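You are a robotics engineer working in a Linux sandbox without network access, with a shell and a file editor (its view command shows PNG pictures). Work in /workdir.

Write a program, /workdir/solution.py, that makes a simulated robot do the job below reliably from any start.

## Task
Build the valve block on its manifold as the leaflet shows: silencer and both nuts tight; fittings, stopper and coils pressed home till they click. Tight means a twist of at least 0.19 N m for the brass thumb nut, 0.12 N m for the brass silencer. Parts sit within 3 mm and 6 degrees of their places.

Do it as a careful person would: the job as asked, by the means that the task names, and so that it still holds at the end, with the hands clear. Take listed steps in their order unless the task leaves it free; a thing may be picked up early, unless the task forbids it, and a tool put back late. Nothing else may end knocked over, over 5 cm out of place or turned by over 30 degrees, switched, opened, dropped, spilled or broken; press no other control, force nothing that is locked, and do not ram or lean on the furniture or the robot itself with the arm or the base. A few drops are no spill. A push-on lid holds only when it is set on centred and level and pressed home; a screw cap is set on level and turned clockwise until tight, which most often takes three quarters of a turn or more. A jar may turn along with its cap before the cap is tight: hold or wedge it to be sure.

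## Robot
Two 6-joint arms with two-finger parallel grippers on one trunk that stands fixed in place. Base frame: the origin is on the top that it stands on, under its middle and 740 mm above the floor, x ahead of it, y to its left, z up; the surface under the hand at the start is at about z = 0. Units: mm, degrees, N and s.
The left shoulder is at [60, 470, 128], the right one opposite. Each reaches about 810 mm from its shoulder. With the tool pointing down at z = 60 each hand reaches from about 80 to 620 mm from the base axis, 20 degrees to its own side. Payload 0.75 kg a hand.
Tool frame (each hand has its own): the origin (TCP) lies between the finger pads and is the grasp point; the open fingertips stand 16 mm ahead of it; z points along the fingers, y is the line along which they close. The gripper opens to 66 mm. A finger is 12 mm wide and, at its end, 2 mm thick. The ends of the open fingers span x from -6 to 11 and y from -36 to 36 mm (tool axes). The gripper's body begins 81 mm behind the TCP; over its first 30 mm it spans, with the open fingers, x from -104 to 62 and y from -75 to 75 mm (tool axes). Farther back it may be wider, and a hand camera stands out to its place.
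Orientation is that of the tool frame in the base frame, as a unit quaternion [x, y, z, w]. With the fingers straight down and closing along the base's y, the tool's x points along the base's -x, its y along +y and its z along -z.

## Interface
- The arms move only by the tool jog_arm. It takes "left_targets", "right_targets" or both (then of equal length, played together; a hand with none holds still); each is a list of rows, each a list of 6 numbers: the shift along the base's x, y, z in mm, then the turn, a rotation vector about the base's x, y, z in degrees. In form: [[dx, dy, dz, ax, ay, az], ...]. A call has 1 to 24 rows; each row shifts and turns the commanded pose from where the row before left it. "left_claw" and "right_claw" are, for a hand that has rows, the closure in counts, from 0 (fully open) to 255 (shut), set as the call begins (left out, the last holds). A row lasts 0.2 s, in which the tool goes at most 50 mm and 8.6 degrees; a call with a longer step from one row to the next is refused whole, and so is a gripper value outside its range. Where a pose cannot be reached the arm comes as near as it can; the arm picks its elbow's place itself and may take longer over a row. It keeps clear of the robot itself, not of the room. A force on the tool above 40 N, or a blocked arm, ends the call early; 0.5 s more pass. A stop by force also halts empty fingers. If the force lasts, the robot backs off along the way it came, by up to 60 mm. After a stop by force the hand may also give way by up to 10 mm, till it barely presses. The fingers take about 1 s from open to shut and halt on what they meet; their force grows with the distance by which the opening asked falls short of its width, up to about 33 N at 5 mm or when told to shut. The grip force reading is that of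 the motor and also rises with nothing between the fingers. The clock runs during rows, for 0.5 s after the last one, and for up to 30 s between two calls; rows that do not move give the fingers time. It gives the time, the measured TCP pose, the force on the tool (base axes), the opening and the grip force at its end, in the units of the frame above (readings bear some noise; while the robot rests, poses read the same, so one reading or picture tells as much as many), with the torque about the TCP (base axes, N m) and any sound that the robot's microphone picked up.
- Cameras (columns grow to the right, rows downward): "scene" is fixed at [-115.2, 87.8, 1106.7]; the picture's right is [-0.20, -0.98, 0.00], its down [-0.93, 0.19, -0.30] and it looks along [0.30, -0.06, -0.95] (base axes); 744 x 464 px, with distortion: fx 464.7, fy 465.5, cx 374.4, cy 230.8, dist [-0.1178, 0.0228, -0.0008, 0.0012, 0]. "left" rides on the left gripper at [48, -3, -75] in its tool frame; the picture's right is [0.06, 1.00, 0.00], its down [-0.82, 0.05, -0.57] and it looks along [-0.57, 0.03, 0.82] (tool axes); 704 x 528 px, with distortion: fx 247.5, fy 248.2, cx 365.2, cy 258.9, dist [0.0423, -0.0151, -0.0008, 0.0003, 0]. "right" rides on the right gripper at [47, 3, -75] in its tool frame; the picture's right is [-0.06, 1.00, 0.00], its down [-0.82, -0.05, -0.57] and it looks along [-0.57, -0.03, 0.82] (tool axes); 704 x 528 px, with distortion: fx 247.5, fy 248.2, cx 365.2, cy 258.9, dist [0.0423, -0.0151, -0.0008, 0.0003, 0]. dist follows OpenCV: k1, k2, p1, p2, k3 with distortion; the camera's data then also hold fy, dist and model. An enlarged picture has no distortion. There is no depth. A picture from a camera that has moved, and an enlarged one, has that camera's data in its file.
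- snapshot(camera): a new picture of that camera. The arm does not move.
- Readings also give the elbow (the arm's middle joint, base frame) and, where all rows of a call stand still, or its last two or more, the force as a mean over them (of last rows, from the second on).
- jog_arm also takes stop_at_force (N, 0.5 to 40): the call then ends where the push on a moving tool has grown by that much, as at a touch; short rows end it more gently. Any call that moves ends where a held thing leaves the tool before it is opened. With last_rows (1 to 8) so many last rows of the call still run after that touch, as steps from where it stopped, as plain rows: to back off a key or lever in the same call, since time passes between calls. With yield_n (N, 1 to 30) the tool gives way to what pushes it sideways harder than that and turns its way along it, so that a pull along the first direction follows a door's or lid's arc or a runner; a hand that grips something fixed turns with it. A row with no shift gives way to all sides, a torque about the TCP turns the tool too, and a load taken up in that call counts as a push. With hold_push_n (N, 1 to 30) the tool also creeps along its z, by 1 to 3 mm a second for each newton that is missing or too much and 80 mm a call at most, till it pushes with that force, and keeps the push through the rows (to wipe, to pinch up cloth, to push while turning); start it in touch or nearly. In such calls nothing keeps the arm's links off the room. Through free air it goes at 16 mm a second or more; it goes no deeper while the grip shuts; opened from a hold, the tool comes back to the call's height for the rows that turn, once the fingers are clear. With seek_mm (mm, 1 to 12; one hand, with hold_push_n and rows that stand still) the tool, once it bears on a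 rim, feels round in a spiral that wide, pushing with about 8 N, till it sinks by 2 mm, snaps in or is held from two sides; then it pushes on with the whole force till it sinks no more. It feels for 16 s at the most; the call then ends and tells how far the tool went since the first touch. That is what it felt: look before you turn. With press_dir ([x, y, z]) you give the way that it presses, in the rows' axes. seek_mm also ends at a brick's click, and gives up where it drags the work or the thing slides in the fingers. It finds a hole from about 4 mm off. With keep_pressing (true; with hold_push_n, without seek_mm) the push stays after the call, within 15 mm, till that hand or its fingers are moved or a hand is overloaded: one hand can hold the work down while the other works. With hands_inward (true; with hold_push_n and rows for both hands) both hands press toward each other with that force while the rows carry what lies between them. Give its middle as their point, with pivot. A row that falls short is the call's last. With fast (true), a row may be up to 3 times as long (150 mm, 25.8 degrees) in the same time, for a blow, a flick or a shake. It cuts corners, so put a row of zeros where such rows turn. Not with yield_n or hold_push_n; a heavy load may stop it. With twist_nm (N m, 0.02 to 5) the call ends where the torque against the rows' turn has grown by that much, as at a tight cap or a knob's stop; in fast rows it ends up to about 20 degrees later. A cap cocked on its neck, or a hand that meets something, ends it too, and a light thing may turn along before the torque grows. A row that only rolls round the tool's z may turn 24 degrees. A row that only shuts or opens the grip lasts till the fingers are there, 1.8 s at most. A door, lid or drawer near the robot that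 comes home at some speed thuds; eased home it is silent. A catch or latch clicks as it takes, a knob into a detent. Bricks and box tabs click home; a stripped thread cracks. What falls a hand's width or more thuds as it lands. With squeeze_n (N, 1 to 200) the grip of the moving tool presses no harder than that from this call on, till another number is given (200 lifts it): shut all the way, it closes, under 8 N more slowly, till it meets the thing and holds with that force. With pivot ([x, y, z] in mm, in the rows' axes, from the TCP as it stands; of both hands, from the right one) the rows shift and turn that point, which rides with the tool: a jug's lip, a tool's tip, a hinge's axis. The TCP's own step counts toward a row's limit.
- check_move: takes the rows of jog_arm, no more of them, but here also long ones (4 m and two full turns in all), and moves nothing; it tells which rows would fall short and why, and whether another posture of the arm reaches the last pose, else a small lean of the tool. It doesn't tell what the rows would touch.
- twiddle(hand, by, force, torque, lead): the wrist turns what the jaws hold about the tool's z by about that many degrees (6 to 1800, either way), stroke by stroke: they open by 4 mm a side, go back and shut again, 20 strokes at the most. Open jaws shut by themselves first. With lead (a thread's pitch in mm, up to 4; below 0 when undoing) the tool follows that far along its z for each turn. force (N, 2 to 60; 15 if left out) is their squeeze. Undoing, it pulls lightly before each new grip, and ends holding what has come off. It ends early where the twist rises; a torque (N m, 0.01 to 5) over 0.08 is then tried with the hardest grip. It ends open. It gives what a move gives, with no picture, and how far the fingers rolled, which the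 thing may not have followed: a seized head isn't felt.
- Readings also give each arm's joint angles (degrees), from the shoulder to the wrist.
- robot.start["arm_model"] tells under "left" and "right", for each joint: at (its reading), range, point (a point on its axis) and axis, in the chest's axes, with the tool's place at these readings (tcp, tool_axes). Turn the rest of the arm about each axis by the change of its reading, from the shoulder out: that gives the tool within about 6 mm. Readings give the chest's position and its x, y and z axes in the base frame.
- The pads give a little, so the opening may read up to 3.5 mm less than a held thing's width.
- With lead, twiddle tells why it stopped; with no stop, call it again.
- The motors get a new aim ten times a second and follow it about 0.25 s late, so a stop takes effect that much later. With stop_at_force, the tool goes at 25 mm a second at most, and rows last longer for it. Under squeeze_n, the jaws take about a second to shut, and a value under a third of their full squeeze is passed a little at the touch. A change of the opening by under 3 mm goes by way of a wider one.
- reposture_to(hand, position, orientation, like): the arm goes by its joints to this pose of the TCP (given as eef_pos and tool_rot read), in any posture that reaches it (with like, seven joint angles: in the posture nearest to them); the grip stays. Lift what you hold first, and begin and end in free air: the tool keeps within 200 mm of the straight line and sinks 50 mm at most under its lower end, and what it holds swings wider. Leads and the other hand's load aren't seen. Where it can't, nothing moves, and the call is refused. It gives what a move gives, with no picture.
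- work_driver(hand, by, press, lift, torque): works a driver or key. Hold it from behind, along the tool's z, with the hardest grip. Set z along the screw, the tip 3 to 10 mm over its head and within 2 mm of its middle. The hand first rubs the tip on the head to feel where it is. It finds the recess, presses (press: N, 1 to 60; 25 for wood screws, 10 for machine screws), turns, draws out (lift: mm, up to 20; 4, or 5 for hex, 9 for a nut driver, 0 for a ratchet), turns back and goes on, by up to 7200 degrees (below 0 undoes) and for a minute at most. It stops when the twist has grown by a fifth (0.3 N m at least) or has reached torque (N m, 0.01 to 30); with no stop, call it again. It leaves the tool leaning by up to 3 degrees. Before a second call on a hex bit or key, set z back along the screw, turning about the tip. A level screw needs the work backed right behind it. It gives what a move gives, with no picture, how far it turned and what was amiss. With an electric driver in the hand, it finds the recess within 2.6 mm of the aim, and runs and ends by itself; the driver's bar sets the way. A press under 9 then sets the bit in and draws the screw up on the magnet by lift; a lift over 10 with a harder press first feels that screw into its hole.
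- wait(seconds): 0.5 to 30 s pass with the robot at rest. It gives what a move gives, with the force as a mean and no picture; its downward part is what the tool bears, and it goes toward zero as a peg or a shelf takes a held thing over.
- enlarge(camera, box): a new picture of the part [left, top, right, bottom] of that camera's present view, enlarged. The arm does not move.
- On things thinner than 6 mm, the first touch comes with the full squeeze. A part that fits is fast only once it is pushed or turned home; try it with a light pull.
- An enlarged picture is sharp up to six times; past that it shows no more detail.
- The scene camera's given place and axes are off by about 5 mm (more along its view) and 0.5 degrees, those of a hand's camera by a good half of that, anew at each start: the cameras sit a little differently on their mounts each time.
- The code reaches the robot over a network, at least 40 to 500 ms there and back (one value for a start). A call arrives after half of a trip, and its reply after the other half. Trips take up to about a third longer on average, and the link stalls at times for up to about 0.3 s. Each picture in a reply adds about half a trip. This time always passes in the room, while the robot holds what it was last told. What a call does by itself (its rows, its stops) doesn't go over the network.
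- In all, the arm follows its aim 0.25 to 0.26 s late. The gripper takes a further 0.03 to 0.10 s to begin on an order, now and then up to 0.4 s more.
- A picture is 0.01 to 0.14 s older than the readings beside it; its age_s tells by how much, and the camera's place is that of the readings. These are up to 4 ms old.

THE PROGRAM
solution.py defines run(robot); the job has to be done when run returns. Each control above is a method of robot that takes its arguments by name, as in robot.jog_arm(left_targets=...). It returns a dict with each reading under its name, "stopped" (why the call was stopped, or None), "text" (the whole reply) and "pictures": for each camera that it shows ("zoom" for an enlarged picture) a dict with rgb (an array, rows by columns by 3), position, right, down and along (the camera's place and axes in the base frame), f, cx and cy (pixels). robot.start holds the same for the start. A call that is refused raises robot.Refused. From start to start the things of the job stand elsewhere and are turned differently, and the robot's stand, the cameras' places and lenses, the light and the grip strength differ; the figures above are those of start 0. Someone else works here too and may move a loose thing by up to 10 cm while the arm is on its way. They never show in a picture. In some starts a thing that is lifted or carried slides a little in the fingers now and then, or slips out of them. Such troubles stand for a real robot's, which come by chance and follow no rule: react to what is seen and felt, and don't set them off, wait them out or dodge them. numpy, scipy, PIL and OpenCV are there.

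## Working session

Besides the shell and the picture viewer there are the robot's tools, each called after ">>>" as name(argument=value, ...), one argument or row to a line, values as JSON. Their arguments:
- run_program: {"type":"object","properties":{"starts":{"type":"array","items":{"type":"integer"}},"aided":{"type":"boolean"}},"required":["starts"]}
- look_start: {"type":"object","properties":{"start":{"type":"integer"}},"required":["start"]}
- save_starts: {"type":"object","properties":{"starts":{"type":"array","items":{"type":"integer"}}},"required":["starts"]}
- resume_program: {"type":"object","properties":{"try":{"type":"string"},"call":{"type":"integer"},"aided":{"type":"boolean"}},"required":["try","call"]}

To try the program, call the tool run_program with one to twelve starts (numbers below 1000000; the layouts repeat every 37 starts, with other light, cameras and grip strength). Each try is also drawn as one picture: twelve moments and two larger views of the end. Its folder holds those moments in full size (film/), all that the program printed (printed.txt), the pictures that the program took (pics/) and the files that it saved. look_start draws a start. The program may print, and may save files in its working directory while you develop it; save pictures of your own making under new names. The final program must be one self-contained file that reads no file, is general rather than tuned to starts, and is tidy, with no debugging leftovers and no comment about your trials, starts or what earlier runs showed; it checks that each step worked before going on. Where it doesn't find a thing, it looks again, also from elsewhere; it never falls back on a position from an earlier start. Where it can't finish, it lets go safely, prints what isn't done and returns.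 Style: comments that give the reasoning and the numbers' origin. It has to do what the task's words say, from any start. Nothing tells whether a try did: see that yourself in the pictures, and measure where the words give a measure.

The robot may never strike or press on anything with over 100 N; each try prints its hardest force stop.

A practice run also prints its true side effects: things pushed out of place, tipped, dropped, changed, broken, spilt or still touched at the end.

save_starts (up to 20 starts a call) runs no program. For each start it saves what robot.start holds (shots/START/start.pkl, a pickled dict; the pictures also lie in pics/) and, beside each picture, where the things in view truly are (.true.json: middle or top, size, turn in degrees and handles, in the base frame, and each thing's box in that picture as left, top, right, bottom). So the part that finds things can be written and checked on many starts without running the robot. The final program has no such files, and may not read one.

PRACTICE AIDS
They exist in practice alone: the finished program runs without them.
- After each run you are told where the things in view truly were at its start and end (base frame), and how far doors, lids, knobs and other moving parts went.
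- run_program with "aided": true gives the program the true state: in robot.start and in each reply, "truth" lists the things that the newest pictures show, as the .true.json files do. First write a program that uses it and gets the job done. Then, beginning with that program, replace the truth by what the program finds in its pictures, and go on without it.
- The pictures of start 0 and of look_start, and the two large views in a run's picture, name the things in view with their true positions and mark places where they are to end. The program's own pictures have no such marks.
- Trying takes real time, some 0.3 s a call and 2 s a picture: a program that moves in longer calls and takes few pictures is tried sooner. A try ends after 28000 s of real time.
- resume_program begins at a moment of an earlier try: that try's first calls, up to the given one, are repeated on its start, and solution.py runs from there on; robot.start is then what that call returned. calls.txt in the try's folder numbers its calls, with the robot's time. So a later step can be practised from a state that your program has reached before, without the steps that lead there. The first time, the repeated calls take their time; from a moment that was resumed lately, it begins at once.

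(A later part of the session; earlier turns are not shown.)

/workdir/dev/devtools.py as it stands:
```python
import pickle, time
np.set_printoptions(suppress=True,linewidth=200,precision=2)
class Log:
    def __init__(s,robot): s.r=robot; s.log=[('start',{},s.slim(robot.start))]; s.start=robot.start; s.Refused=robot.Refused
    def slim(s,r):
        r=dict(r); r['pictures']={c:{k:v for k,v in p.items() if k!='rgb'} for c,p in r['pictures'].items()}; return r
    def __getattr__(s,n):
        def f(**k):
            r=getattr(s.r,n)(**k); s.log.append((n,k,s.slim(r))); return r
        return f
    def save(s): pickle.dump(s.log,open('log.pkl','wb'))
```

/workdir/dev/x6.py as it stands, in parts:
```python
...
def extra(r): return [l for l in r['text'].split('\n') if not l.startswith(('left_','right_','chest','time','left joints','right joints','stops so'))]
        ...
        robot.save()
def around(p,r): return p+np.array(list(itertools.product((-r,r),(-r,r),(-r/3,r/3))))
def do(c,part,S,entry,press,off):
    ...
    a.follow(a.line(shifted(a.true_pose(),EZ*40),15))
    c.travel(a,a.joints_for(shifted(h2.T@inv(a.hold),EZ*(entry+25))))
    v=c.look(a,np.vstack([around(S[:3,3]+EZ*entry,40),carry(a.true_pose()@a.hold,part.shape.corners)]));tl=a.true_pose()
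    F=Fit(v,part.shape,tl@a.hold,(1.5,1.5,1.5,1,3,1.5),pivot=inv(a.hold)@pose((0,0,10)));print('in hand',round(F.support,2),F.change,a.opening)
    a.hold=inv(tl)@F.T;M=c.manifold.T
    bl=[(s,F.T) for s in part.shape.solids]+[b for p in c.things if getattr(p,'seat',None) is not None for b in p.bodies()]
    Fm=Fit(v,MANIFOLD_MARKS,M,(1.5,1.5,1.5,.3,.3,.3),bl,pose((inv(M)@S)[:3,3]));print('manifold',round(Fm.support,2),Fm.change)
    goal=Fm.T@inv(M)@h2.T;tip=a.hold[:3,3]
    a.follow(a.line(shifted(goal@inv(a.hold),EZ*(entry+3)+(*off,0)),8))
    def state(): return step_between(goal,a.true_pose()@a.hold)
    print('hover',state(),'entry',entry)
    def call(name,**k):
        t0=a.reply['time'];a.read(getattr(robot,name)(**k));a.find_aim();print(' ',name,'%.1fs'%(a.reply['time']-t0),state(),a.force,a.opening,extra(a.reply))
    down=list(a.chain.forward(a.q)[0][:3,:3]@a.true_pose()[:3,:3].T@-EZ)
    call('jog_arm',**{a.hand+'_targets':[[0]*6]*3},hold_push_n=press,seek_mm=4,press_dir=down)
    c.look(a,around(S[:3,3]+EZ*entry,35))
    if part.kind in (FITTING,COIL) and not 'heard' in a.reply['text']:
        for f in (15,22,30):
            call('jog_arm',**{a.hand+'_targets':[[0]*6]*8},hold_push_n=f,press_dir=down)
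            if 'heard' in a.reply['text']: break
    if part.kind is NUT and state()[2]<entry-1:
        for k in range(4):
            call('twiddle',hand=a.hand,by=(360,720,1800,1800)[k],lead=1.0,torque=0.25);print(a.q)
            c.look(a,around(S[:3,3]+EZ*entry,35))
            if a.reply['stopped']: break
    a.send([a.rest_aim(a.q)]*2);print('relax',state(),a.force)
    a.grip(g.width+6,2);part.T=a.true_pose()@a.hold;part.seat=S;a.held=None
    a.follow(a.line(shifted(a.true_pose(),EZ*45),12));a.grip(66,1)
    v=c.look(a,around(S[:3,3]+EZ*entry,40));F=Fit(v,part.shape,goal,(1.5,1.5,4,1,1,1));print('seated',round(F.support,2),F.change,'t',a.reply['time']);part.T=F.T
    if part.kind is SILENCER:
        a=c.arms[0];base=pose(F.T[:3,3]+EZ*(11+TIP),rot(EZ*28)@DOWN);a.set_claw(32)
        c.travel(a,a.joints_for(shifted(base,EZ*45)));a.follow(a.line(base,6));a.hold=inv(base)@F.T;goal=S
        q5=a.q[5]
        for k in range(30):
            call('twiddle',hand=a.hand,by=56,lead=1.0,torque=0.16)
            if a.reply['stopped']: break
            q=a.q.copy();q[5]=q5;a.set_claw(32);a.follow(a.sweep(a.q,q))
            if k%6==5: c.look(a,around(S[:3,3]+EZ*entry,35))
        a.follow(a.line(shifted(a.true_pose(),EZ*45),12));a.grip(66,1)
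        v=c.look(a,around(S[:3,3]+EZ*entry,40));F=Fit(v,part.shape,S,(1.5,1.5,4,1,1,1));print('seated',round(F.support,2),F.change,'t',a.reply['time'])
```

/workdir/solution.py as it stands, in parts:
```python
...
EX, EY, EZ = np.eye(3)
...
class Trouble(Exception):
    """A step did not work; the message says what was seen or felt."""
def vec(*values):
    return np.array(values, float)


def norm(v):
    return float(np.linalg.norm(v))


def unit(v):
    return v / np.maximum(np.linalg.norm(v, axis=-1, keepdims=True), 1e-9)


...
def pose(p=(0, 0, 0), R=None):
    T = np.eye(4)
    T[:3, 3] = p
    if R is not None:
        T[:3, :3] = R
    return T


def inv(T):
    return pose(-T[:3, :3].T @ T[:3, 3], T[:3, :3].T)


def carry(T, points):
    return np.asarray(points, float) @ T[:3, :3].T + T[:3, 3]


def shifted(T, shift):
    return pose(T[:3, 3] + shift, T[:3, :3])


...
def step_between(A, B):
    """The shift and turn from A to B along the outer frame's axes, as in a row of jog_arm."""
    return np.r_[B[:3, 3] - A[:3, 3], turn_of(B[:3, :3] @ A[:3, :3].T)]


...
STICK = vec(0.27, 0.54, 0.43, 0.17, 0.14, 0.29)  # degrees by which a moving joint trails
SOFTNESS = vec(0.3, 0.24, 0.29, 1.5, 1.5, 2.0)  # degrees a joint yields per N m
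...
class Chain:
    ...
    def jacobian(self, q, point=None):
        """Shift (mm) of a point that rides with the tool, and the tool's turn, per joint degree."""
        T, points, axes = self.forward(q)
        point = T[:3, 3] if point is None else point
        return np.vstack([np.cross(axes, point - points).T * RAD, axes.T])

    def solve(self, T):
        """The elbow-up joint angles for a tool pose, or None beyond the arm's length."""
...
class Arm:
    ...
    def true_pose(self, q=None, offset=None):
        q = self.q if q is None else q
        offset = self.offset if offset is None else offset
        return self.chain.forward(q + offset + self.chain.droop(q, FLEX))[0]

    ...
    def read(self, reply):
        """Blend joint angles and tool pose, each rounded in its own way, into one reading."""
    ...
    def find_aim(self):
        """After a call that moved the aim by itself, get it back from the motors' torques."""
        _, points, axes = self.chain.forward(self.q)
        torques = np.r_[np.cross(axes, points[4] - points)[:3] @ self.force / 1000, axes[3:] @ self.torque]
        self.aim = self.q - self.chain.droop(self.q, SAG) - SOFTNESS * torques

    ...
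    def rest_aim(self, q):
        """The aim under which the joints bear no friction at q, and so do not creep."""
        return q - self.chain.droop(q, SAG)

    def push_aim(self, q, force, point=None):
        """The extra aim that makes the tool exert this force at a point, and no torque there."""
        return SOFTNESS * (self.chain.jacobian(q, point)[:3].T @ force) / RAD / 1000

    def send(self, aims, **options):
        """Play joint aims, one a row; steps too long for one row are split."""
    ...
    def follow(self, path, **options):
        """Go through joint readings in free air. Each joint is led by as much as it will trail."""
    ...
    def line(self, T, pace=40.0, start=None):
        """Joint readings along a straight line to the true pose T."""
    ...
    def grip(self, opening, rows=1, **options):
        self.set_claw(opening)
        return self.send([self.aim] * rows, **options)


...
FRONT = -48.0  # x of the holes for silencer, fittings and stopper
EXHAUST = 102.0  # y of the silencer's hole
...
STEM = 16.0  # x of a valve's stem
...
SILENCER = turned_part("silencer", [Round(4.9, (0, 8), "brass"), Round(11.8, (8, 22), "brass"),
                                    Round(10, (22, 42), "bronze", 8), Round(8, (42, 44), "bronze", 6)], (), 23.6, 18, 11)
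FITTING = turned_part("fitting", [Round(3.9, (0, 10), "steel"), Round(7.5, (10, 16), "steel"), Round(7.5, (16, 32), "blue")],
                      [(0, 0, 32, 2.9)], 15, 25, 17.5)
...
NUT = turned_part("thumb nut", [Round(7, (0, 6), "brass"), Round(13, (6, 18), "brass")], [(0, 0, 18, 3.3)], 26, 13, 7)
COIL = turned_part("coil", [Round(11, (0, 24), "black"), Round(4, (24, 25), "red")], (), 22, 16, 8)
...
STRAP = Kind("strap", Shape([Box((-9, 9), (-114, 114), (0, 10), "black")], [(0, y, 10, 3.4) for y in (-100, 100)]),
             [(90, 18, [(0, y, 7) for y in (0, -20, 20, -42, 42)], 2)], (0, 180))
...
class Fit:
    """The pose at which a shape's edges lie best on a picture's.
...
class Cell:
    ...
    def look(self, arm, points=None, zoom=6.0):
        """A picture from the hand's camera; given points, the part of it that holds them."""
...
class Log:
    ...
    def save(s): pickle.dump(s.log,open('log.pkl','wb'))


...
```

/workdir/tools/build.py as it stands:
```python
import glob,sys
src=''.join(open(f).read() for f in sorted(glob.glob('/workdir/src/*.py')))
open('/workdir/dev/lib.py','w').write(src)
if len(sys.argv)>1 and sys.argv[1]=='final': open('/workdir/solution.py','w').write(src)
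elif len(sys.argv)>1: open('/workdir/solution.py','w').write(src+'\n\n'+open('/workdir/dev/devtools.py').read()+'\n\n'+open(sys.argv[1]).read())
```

>>> run_program(
  starts=[0,37,74],
  aided=true,
)

```text
start 0: the program ran to its end; ended at 179 s after 78 calls; force stops 0; side effects: none; picture: runs/013_start0/film.png
truly, at the start (base frame, mm): orange seal plate middle [342.0, 321.0, 4.0], turned -27.0 degrees; orange seal plate middle [527.0, 399.0, 4.0], turned -33.0 degrees; orange seal plate middle [172.0, 171.0, 4.0], turned 77.0 degrees; orange seal plate middle [246.0, 300.0, 4.0], turned -36.0 degrees; blue valve middle [124.0, 231.0, 23.0], turned 111.0 degrees; green valve middle [265.0, 405.0, 23.0], turned -155.0 degrees; yellow valve middle [424.0, 358.0, 23.0], turned 132.0 degrees; white blanking block middle [329.0, 397.0, 14.0], turned -141.0 degrees; clamping strap middle [466.0, 98.0, 5.0], turned 66.0 degrees; black coil middle [190.0, -341.0, 13.0], turned 45.0 degrees; black coil middle [477.0, -221.0, 13.0], turned -146.0 degrees; black coil middle [369.0, -125.0, 13.0], turned -56.0 degrees; brass thumb nut middle [386.0, -319.0, 9.0], turned -30.0 degrees; brass thumb nut middle [236.0, 92.0, 9.0], turned -50.0 degrees; blue air fitting middle [363.0, -221.0, 16.0], turned -173.0 degrees; blue air fitting middle [452.0, -160.0, 16.0], turned -175.0 degrees
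truly, at the end (base frame, mm): orange seal plate middle [342.0, 321.0, 4.0], turned -27.0 degrees; orange seal plate middle [527.0, 399.0, 4.0], turned -33.0 degrees; orange seal plate middle [172.0, 171.0, 4.0], turned 77.0 degrees; orange seal plate middle [246.0, 300.0, 4.0], turned -36.0 degrees; blue valve middle [124.0, 231.0, 23.0], turned 111.0 degrees; green valve middle [265.0, 405.0, 23.0], turned -155.0 degrees; yellow valve middle [424.0, 358.0, 23.0], turned 132.0 degrees; white blanking block middle [329.0, 397.0, 14.0], turned -141.0 degrees; clamping strap middle [466.0, 98.0, 5.0], turned 66.0 degrees; black coil middle [190.0, -341.0, 13.0], turned 45.0 degrees; black coil middle [477.0, -221.0, 13.0], turned -146.0 degrees; black coil middle [369.0, -125.0, 13.0], turned -56.0 degrees; brass thumb nut middle [386.0, -319.0, 9.0], turned -30.0 degrees; brass thumb nut middle [236.0, 92.0, 9.0], turned -50.0 degrees; blue air fitting middle [322.0, 73.0, 42.0], turned -129.0 degrees; blue air fitting middle [452.0, -160.0, 16.0], turned -175.0 degrees
== fitting right lean -5 w 15 call 35
in hand 0.76 [-0.54 -1.41 -0.52 -0.24 -0.25  0.05] 13.1
manifold 0.79 [ 1.11 -0.04 -0.16  0.06 -0.53 -0.08]
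hover [ 2.26 -0.34 14.57  0.24 -0.14 -0.33] entry 10
  jog_arm 17.8s [ 5.16  2.87  7.8   1.67 -0.92 -1.57] [ -6.3 -14.   10.4] 13.0 ['the right tool went since the first touch: [1.0, 0.1, -2.1]']
  jog_arm 2.2s [ 6.87  6.76  7.85  2.59 -1.41 -1.23] [-0.2 -0.8 16.2] 13.1 []
  jog_arm 2.2s [ 8.21 10.45  7.38  3.65 -1.88 -1.16] [ 1.3  3.6 24.2] 13.1 []
  jog_arm 2.1s [10.09 14.78  7.29  4.86 -2.44 -1.2 ] [ 1.7  4.6 32.7] 13.1 []
relax [10.22 16.64 10.7   5.13 -2.48 -0.97] [-3.8 -8.3 -3.7]
seated 0.17 [-0.54 -3.16 -0.77  1.04  0.21  0.  ] t 114.8
== silencer right lean -35 w 23 call 54
in hand 0.8 [ 1.3  -0.44 -0.51  0.12  0.02 -0.17] 22.7
manifold 0.7 [ 1.88  0.13 -0.43 -0.03 -0.1   0.03]
hover [ 2.92 -0.11 12.57  0.13 -0.2  -0.21] entry 8
  jog_arm 18.2s [ 4.97  2.36  6.37  2.7  -1.19 -0.09] [-4.7 -9.6  5.6] 22.6 ['the right tool went since the first touch: [0.0, -1.4, -1.1]']
relax [ 4.82  2.    6.38  2.53 -1.07 -0.49] [-3.2 -9.2  2. ]
seated 0.14 [ 1.29  0.62  6.16 -1.83 -0.14  0.  ] t 158.0
  twiddle 3.5s [ 2.36  0.    5.4  -1.7  -1.36 74.81] [ 2.1 -3.   0.1] 0.0 ['fingers rolled: 0.0', 'strokes: 0', 'stopped: the jaws are shut, and hold nothing']
seated 0.06 [ 0.05 -0.5   4.12  0.29  0.8   0.  ] t 178.4

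start 37: the program ran to its end; ended at 177 s after 69 calls; force stops 0; side effects: none; picture: runs/013_start37/film.png
truly, at the start (base frame, mm): orange seal plate middle [342.0, 321.0, 4.0], turned -27.0 degrees; orange seal plate middle [527.0, 399.0, 4.0], turned -33.0 degrees; orange seal plate middle [172.0, 171.0, 4.0], turned 77.0 degrees; orange seal plate middle [246.0, 301.0, 4.0], turned -36.0 degrees; blue valve middle [124.0, 231.0, 23.0], turned 111.0 degrees; green valve middle [265.0, 405.0, 23.0], turned -155.0 degrees; yellow valve middle [424.0, 358.0, 23.0], turned 132.0 degrees; white blanking block middle [329.0, 397.0, 14.0], turned -141.0 degrees; clamping strap middle [466.0, 98.0, 5.0], turned 66.0 degrees; black coil middle [190.0, -341.0, 13.0], turned 45.0 degrees; black coil middle [477.0, -221.0, 13.0], turned -146.0 degrees; black coil middle [369.0, -124.0, 13.0], turned -56.0 degrees; brass thumb nut middle [386.0, -319.0, 9.0], turned -30.0 degrees; brass thumb nut middle [236.0, 92.0, 9.0], turned -50.0 degrees; blue air fitting middle [363.0, -221.0, 16.0], turned -173.0 degrees; blue air fitting middle [452.0, -159.0, 16.0], turned -175.0 degrees
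truly, at the end (base frame, mm): orange seal plate middle [342.0, 321.0, 4.0], turned -27.0 degrees; orange seal plate middle [527.0, 399.0, 4.0], turned -33.0 degrees; orange seal plate middle [172.0, 171.0, 4.0], turned 77.0 degrees; orange seal plate middle [246.0, 301.0, 4.0], turned -36.0 degrees; blue valve middle [124.0, 231.0, 23.0], turned 111.0 degrees; green valve middle [265.0, 405.0, 23.0], turned -155.0 degrees; yellow valve middle [424.0, 358.0, 23.0], turned 132.0 degrees; white blanking block middle [329.0, 397.0, 14.0], turned -141.0 degrees; clamping strap middle [349.0, 80.0, 67.0], turned 90.0 degrees; black coil middle [190.0, -341.0, 13.0], turned 45.0 degrees; black coil middle [477.0, -221.0, 13.0], turned -146.0 degrees; black coil middle [369.0, -124.0, 13.0], turned -56.0 degrees; brass thumb nut middle [386.0, -319.0, 9.0], turned -30.0 degrees; brass thumb nut middle [531.0, 191.0, 9.0], turned 46.0 degrees; blue air fitting middle [363.0, -221.0, 16.0], turned -173.0 degrees; blue air fitting middle [452.0, -159.0, 16.0], turned -175.0 degrees
== strap left lean 0 w 18 call 35
in hand 0.93 [-0.46  4.27 -0.72 -0.01 -0.53 -0.33] 17.8
manifold 0.94 [0.4  0.01 0.41 0.   0.04 0.03]
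hover [ 0.47  1.71 27.31  0.05 -0.04  0.19] entry 24
  jog_arm 17.7s [-2.45  1.06 22.15 -0.6  -0.69  0.13] [-7.3 12.   1.1] 17.8 ['the left tool went since the first touch: [-4.0, 1.0, -0.8]']
relax [-2.08  0.39 22.21 -0.77 -0.82  0.12] [-0.7  1.4  1.6]
seated 0.45 [ 0.4  -0.   -0.25 -0.01  0.01 -0.17] t 119.4
== thumb nut left lean 0 w 26 call 52
in hand 0.9 [-0.3   1.31  0.21  0.12  0.43  0.04] 24.8
manifold 0.78 [-0.19  0.3   0.18 -0.29 -0.01  0.09]
hover [ 2.59 -0.7  24.6  -0.49 -0.72  0.08] entry 14
  jog_arm 9.1s [ 9.58  2.02  7.84 -1.62 -1.75  0.16] [ 2.2 -3.4  3.9] 24.8 ['the left tool went since the first touch: [6.7, 3.4, -16.7]', 'stopped in row 3 (left hand): it sank and bears again, or is held from two sides; the commanded pose is now the measured one']
  twiddle 28.5s [   8.22   -4.89    9.38    3.77   -5.88 -143.77] [ 2.5 -2.3  1.4] 0.1 ['fingers rolled: 150.0', 'strokes: 2', 'stopped: the grip shut on nothing']
[-44.6  -67.01  88.15   0.32  64.08 147.77]
relax [   8.09   -4.79    9.18    3.72   -5.83 -143.77] [ 0.3 -0.3  1.4]
seated 0.22 [ 0.68  0.05 -1.33  0.65  0.56  0.  ] t 177.1

start 74: the program ran to its end; ended at 311 s after 123 calls; force stops 0; side effects: none; picture: runs/013_start74/film.png
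truly, at the start (base frame, mm): orange seal plate middle [342.0, 321.0, 4.0], turned -27.0 degrees; orange seal plate middle [527.0, 399.0, 4.0], turned -33.0 degrees; orange seal plate middle [172.0, 171.0, 4.0], turned 77.0 degrees; orange seal plate middle [246.0, 301.0, 4.0], turned -36.0 degrees; blue valve middle [124.0, 231.0, 23.0], turned 111.0 degrees; green valve middle [265.0, 405.0, 23.0], turned -155.0 degrees; yellow valve middle [424.0, 358.0, 23.0], turned 132.0 degrees; white blanking block middle [329.0, 397.0, 14.0], turned -141.0 degrees; clamping strap middle [466.0, 98.0, 5.0], turned 66.0 degrees; black coil middle [190.0, -341.0, 13.0], turned 45.0 degrees; black coil middle [477.0, -221.0, 13.0], turned -146.0 degrees; black coil middle [369.0, -124.0, 13.0], turned -56.0 degrees; brass thumb nut middle [386.0, -319.0, 9.0], turned -30.0 degrees; brass thumb nut middle [236.0, 92.0, 9.0], turned -50.0 degrees; blue air fitting middle [363.0, -221.0, 16.0], turned -173.0 degrees; blue air fitting middle [452.0, -159.0, 16.0], turned -175.0 degrees
truly, at the end (base frame, mm): orange seal plate middle [361.0, 143.0, 30.0], turned -90.0 degrees; orange seal plate middle [527.0, 399.0, 4.0], turned -33.0 degrees; orange seal plate middle [172.0, 171.0, 4.0], turned 77.0 degrees; orange seal plate middle [360.0, 101.0, 30.0], turned 91.0 degrees; blue valve middle [124.0, 231.0, 23.0], turned 111.0 degrees; green valve middle [360.0, 101.0, 57.0], turned -89.0 degrees; yellow valve middle [424.0, 358.0, 23.0], turned 132.0 degrees; white blanking block middle [329.0, 397.0, 14.0], turned -141.0 degrees; clamping strap middle [466.0, 98.0, 5.0], turned 66.0 degrees; black coil middle [190.0, -341.0, 13.0], turned 45.0 degrees; black coil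 middle [477.0, -221.0, 13.0], turned -146.0 degrees; black coil middle [538.0, -80.0, 11.0], turned 124.0 degrees; brass thumb nut middle [386.0, -319.0, 9.0], turned -30.0 degrees; brass thumb nut middle [236.0, 92.0, 9.0], turned -50.0 degrees; blue air fitting middle [307.0, 43.0, 34.0], turned -21.0 degrees; blue air fitting middle [452.0, -159.0, 16.0], turned -175.0 degrees
.1 -8.2  0.7]
seated 0.92 [ 0.22  0.34 -1.06 -0.17 -0.3   0.08] t 130.1
== green valve left lean 0 w 22 call 53
in hand 0.79 [-0.89  1.48 -0.7   0.16  1.13 -0.12] 21.2
manifold 0.78 [-0.06  0.27  0.88  0.2  -0.03  0.11]
hover [ 3.95 -0.08 10.5  -0.   -0.16  0.28] entry 8
  jog_arm 9.7s [ 1.58  0.33 -1.34 -1.05 -0.6   0.07] [ 0.6 -0.1  1.6] 21.2 ['the left tool went since the first touch: [-4.2, 2.6, -9.7]', 'stopped in row 3 (left hand): it sank and bears again, or is held from two sides; the commanded pose is now the measured one']
relax [ 1.59  0.61 -1.15 -0.96 -0.63  0.04] [-3.3  4.3 -1.7]
seated 0.9 [ 1.26  0.38 -1.99 -0.25  1.    0.02] t 164.1
== coil left lean -25 w 22 call 69
in hand 0.53 [-0.89  2.89 -0.52  0.19  3.38 -0.14] 20.9
manifold 0.76 [ 0.18  0.13  0.34 -0.03 -0.    0.  ]
hover [-0.93 -0.1  17.98 -0.03  0.31  0.14] entry 18
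  jog_arm 17.8s [-0.23 -3.9  17.45 -2.02 -1.65 -0.99] [-0.1 -0.6  7.9] 21.0 ['the left tool went since the first touch: [-1.4, 0.0, -1.1]']
  jog_arm 2.6s [ 0.91 -5.95 17.31 -2.62 -2.28 -0.26] [-0.7  1.2 16.2] 21.0 []
  jog_arm 2.4s [ 3.01 -8.85 16.83 -3.72 -3.11 -0.28] [-3.6  4.1 24.4] 21.0 []
  jog_arm 2.4s [  7.2  -16.21  -3.24  -4.64  -3.97  -0.76] [ 6.  -7.2 20.1] 20.4 []
relax [  6.69 -15.57  -2.63  -4.14  -3.5   -0.55] [-0.3 -2.4  3.8]
seated 0.25 [-1.54 -3.67 -5.63  0.45 -0.88  0.  ] t 213.3
== seal left lean 0 w 56 call 88
in hand 0.81 [-0.36  0.33 -0.43  0.12  0.23  0.1 ] 55.3
manifold 0.57 [ 0.18  0.51  0.21 -0.08  0.11  0.14]
hover [-2.61  2.85 18.29  0.43 -0.06 -0.15] entry 16
  jog_arm 19.0s [ 1.17 -0.85  0.67  0.05 -1.05  0.54] [ 7.5 -2.4  6.8] 54.9 ['the left tool went since the first touch: [0.8, -0.5, 0.0]']
relax [ 0.4  -1.17  0.66  0.07 -1.01  0.49] [ 2.9  0.7 -1.4]
seated 0.92 [-0.27  0.79 -0.63 -0.05  0.47 -0.16] t 256.9
== fitting right lean -5 w 15 call 104
in hand 0.78 [ 0.18 -2.06 -1.86 -0.68 -0.56  0.11] 13.0
manifold 0.73 [ 0.71 -0.19  0.84 -0.14  0.35 -0.02]
hover [ 1.34 -3.35 14.04 -0.03  0.06 -0.19] entry 10
  jog_arm 17.7s [ 3.84  0.27  8.02  1.52 -0.65 -0.83] [ 0.4 -0.9  9.1] 13.0 ['the right tool went since the first touch: [1.2, 1.5, -1.3]']
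  jog_arm 2.7s [ 4.28  2.08  8.07  2.24 -1.03 -0.85] [ 2.2  5.1 16.1] 13.0 []
  jog_arm 2.3s [ 5.78  4.46  8.13  3.16 -1.49 -0.85] [-0.6 -2.9 21.5] 13.0 []
  jog_arm 2.4s [ 7.6   8.46  7.88  4.36 -2.08 -0.84] [ 0.4  1.1 32. ] 13.0 []
relax [ 8.26 12.82 13.4   5.36 -2.24 -0.87] [4.3 9.  1.2]
seated 0.26 [-3.01 -3.12  2.57 -0.17  0.15 -0.  ] t 310.6
```

```bash
cd /workdir
python3 - <<'E'
s=open('/workdir/dev/x6.py').read()
head=s[:s.index("    jobs=[[")]
mid=s[s.index("def around"):s.index("    a.follow(a.line(shifted(goal@inv(a.hold)")]
new=head+'''    jobs=[[(fit,(FRONT,-21,-10),10,8)],[(sil,(FRONT,EXHAUST,-8),8,6)],
          [(strap,(-10,0,36),24,5),(nut,(-10,100,46),14,5)],
          [(s1,(0,21,0),16,3),(green,(0,21,8),8,3),(coil,(STEM,21,36),18,3)]][V]
    for part,seat,entry,n in jobs:
        try: do(c,part,M@pose(seat),entry,n,0)
        except Trouble as e: print('TROUBLE',e)
        robot.save()
'''+mid+'''    def state(): return step_between(goal,a.true_pose()@a.hold)
    def call(name,**k):
        t0=a.reply['time'];a.read(getattr(robot,name)(**k));a.find_aim();print(' ',name,'%.1fs'%(a.reply['time']-t0),state(),a.force,a.opening,extra(a.reply))
    def jac(): return a.chain.jacobian(a.q+a.offset,carry(a.true_pose(),tip))
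    def wrist(d,yaw=0):
        J=jac();return np.r_[0,0,0,np.linalg.solve(np.vstack([J[:2,3:],J[5,3:]]),np.r_[d,yaw])]
    def pushed(N): return a.rest_aim(a.q)+a.push_aim(a.q+a.offset,-EZ*N,carry(a.true_pose(),tip))
    rng=np.random.default_rng(1);e=vec(0,1,0,0,0,0);IN=entry-(4.5 if part.kind is not SILENCER else 3.2)-3*(part.kind is STRAP)
    gx=np.stack(np.meshgrid(*[np.arange(-4,4.01,.2)]*2),-1).reshape(-1,2)
    def off(p,q):
        d=q-p;t=np.clip((gx-p)@d/max(d@d,1e-9),0,1);return np.linalg.norm(gx-p-t[:,None]*d,axis=1)
    for trial in range(press):
        o=rng.normal(size=2)*.6
        a.follow(a.line(shifted(goal@inv(a.hold),EZ*(entry+2.5)+(*o,0)),8))
        for k in range(2):
            J=jac();s=state();miss=o-s[:2]-J[:2,1]*(entry-s[2])/J[2,1]
            if norm(miss)<.7 and (part.kind is not STRAP or abs(s[5])<.25): break
            st=wrist(miss,-s[5]*(not part.kind.round));w=a.q+st
            sg=np.where(st>=0,1,-1)*vec(0,0,0,.25,.2,.3);a.send([a.rest_aim(w)+sg*m*(-1)**i for i,m in enumerate(np.linspace(1.8,.5,6))]+[a.rest_aim(w)])
        h=state();d=(h[2]-entry+3.5)/-jac()[2,1];base=a.rest_aim(a.q)+e*STICK
        a.send([base+e*d*f for f in (0,.33,.66,1)]);s1=state()
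        a.send([pushed(8)]*2);print('T%d hover'%trial,h[:3],'drop',s1[:3],'push',state(),'t %.0f'%a.reply['time'])
        belief=np.exp(-(gx**2).sum(1)/2/.8**2)+.1*np.exp(-(gx**2).sum(1)/2/1.8**2);last=state()[:2];leash=2.;bias=np.zeros(2);out=[]
        for k in range(24):
            here=state()[:2]
            if state()[2]<IN: break
            belief*=1-.85*np.exp(-(off(last,here)/.4)**2);last=here
            ends=[here+r*vec(np.cos(t),np.sin(t)) for t in np.arange(0,6.28,.196) for r in (1.5,2.5,3.5)]
            P=max(ends,key=lambda p:(belief*np.exp(-(off(here,p)/.4)**2)).sum()/(3+norm(p-here)))
            u=unit(P-here);b=pushed(8);w=wrist(P-here+u*leash+bias)
            a.send([b+w*f for f in (.5,.75,1)])
            err=P-state()[:2];leash=np.clip(leash+.5*err@u,.5,6);bias=np.clip(bias+.25*err,-2,2)
            out.append('(%.1f %.1f|%.1f %.1f %.1f)'%(*P,*state()[:3]))
        print('   ',' '.join(out),'leash %.1f'%leash,bias,'END',state(),extra(a.reply))
        if trial==press-1: break
        a.send([a.rest_aim(a.q)]);a.follow(a.line(shifted(a.true_pose(),EZ*(entry+3-state()[2])),3))
        if trial%3==2:
            v=c.look(a,carry(a.true_pose()@a.hold,part.shape.corners*1.3));F=Fit(v,part.shape,a.true_pose()@a.hold,(1.5,1.5,1.5,1,3,1.5),pivot=inv(a.hold)@pose((0,0,10)));print('   in hand',round(F.support,2),F.change)
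    c.look(a,around(S[:3,3]+EZ*entry,35))
    if state()[2]>IN: raise Trouble('not in')
    for N in (8,8,8,8,8,8)+((10,12,14,16,18,20,23,26,29,32) if part.kind in (FITTING,COIL) else ()):
        z=state()[2]
        if N==8 and z<1: continue
        a.send([pushed(N)]*2);print('  press',N,state(),a.force,a.opening,extra(a.reply))
        if 'heard' in a.reply['text']: break
    a.send([a.rest_aim(a.q)]*2);print('relax',state(),a.force)
    if part.kind is NUT:
        for k in range(4):
            call('twiddle',hand=a.hand,by=(360,720,1800,1800)[k],lead=1.0,torque=0.25);print(a.q)
            c.look(a,around(S[:3,3]+EZ*entry,35))
            if a.reply['stopped']: break
'''+s[s.index("    a.grip(g.width+6,2)"):]
open('/workdir/dev/x7.py','w').write(new)
E
python3 tools/build.py dev/x7.py && python3 -c "import ast;ast.parse(open('/workdir/solution.py').read())"
```

```text
(no output)
```

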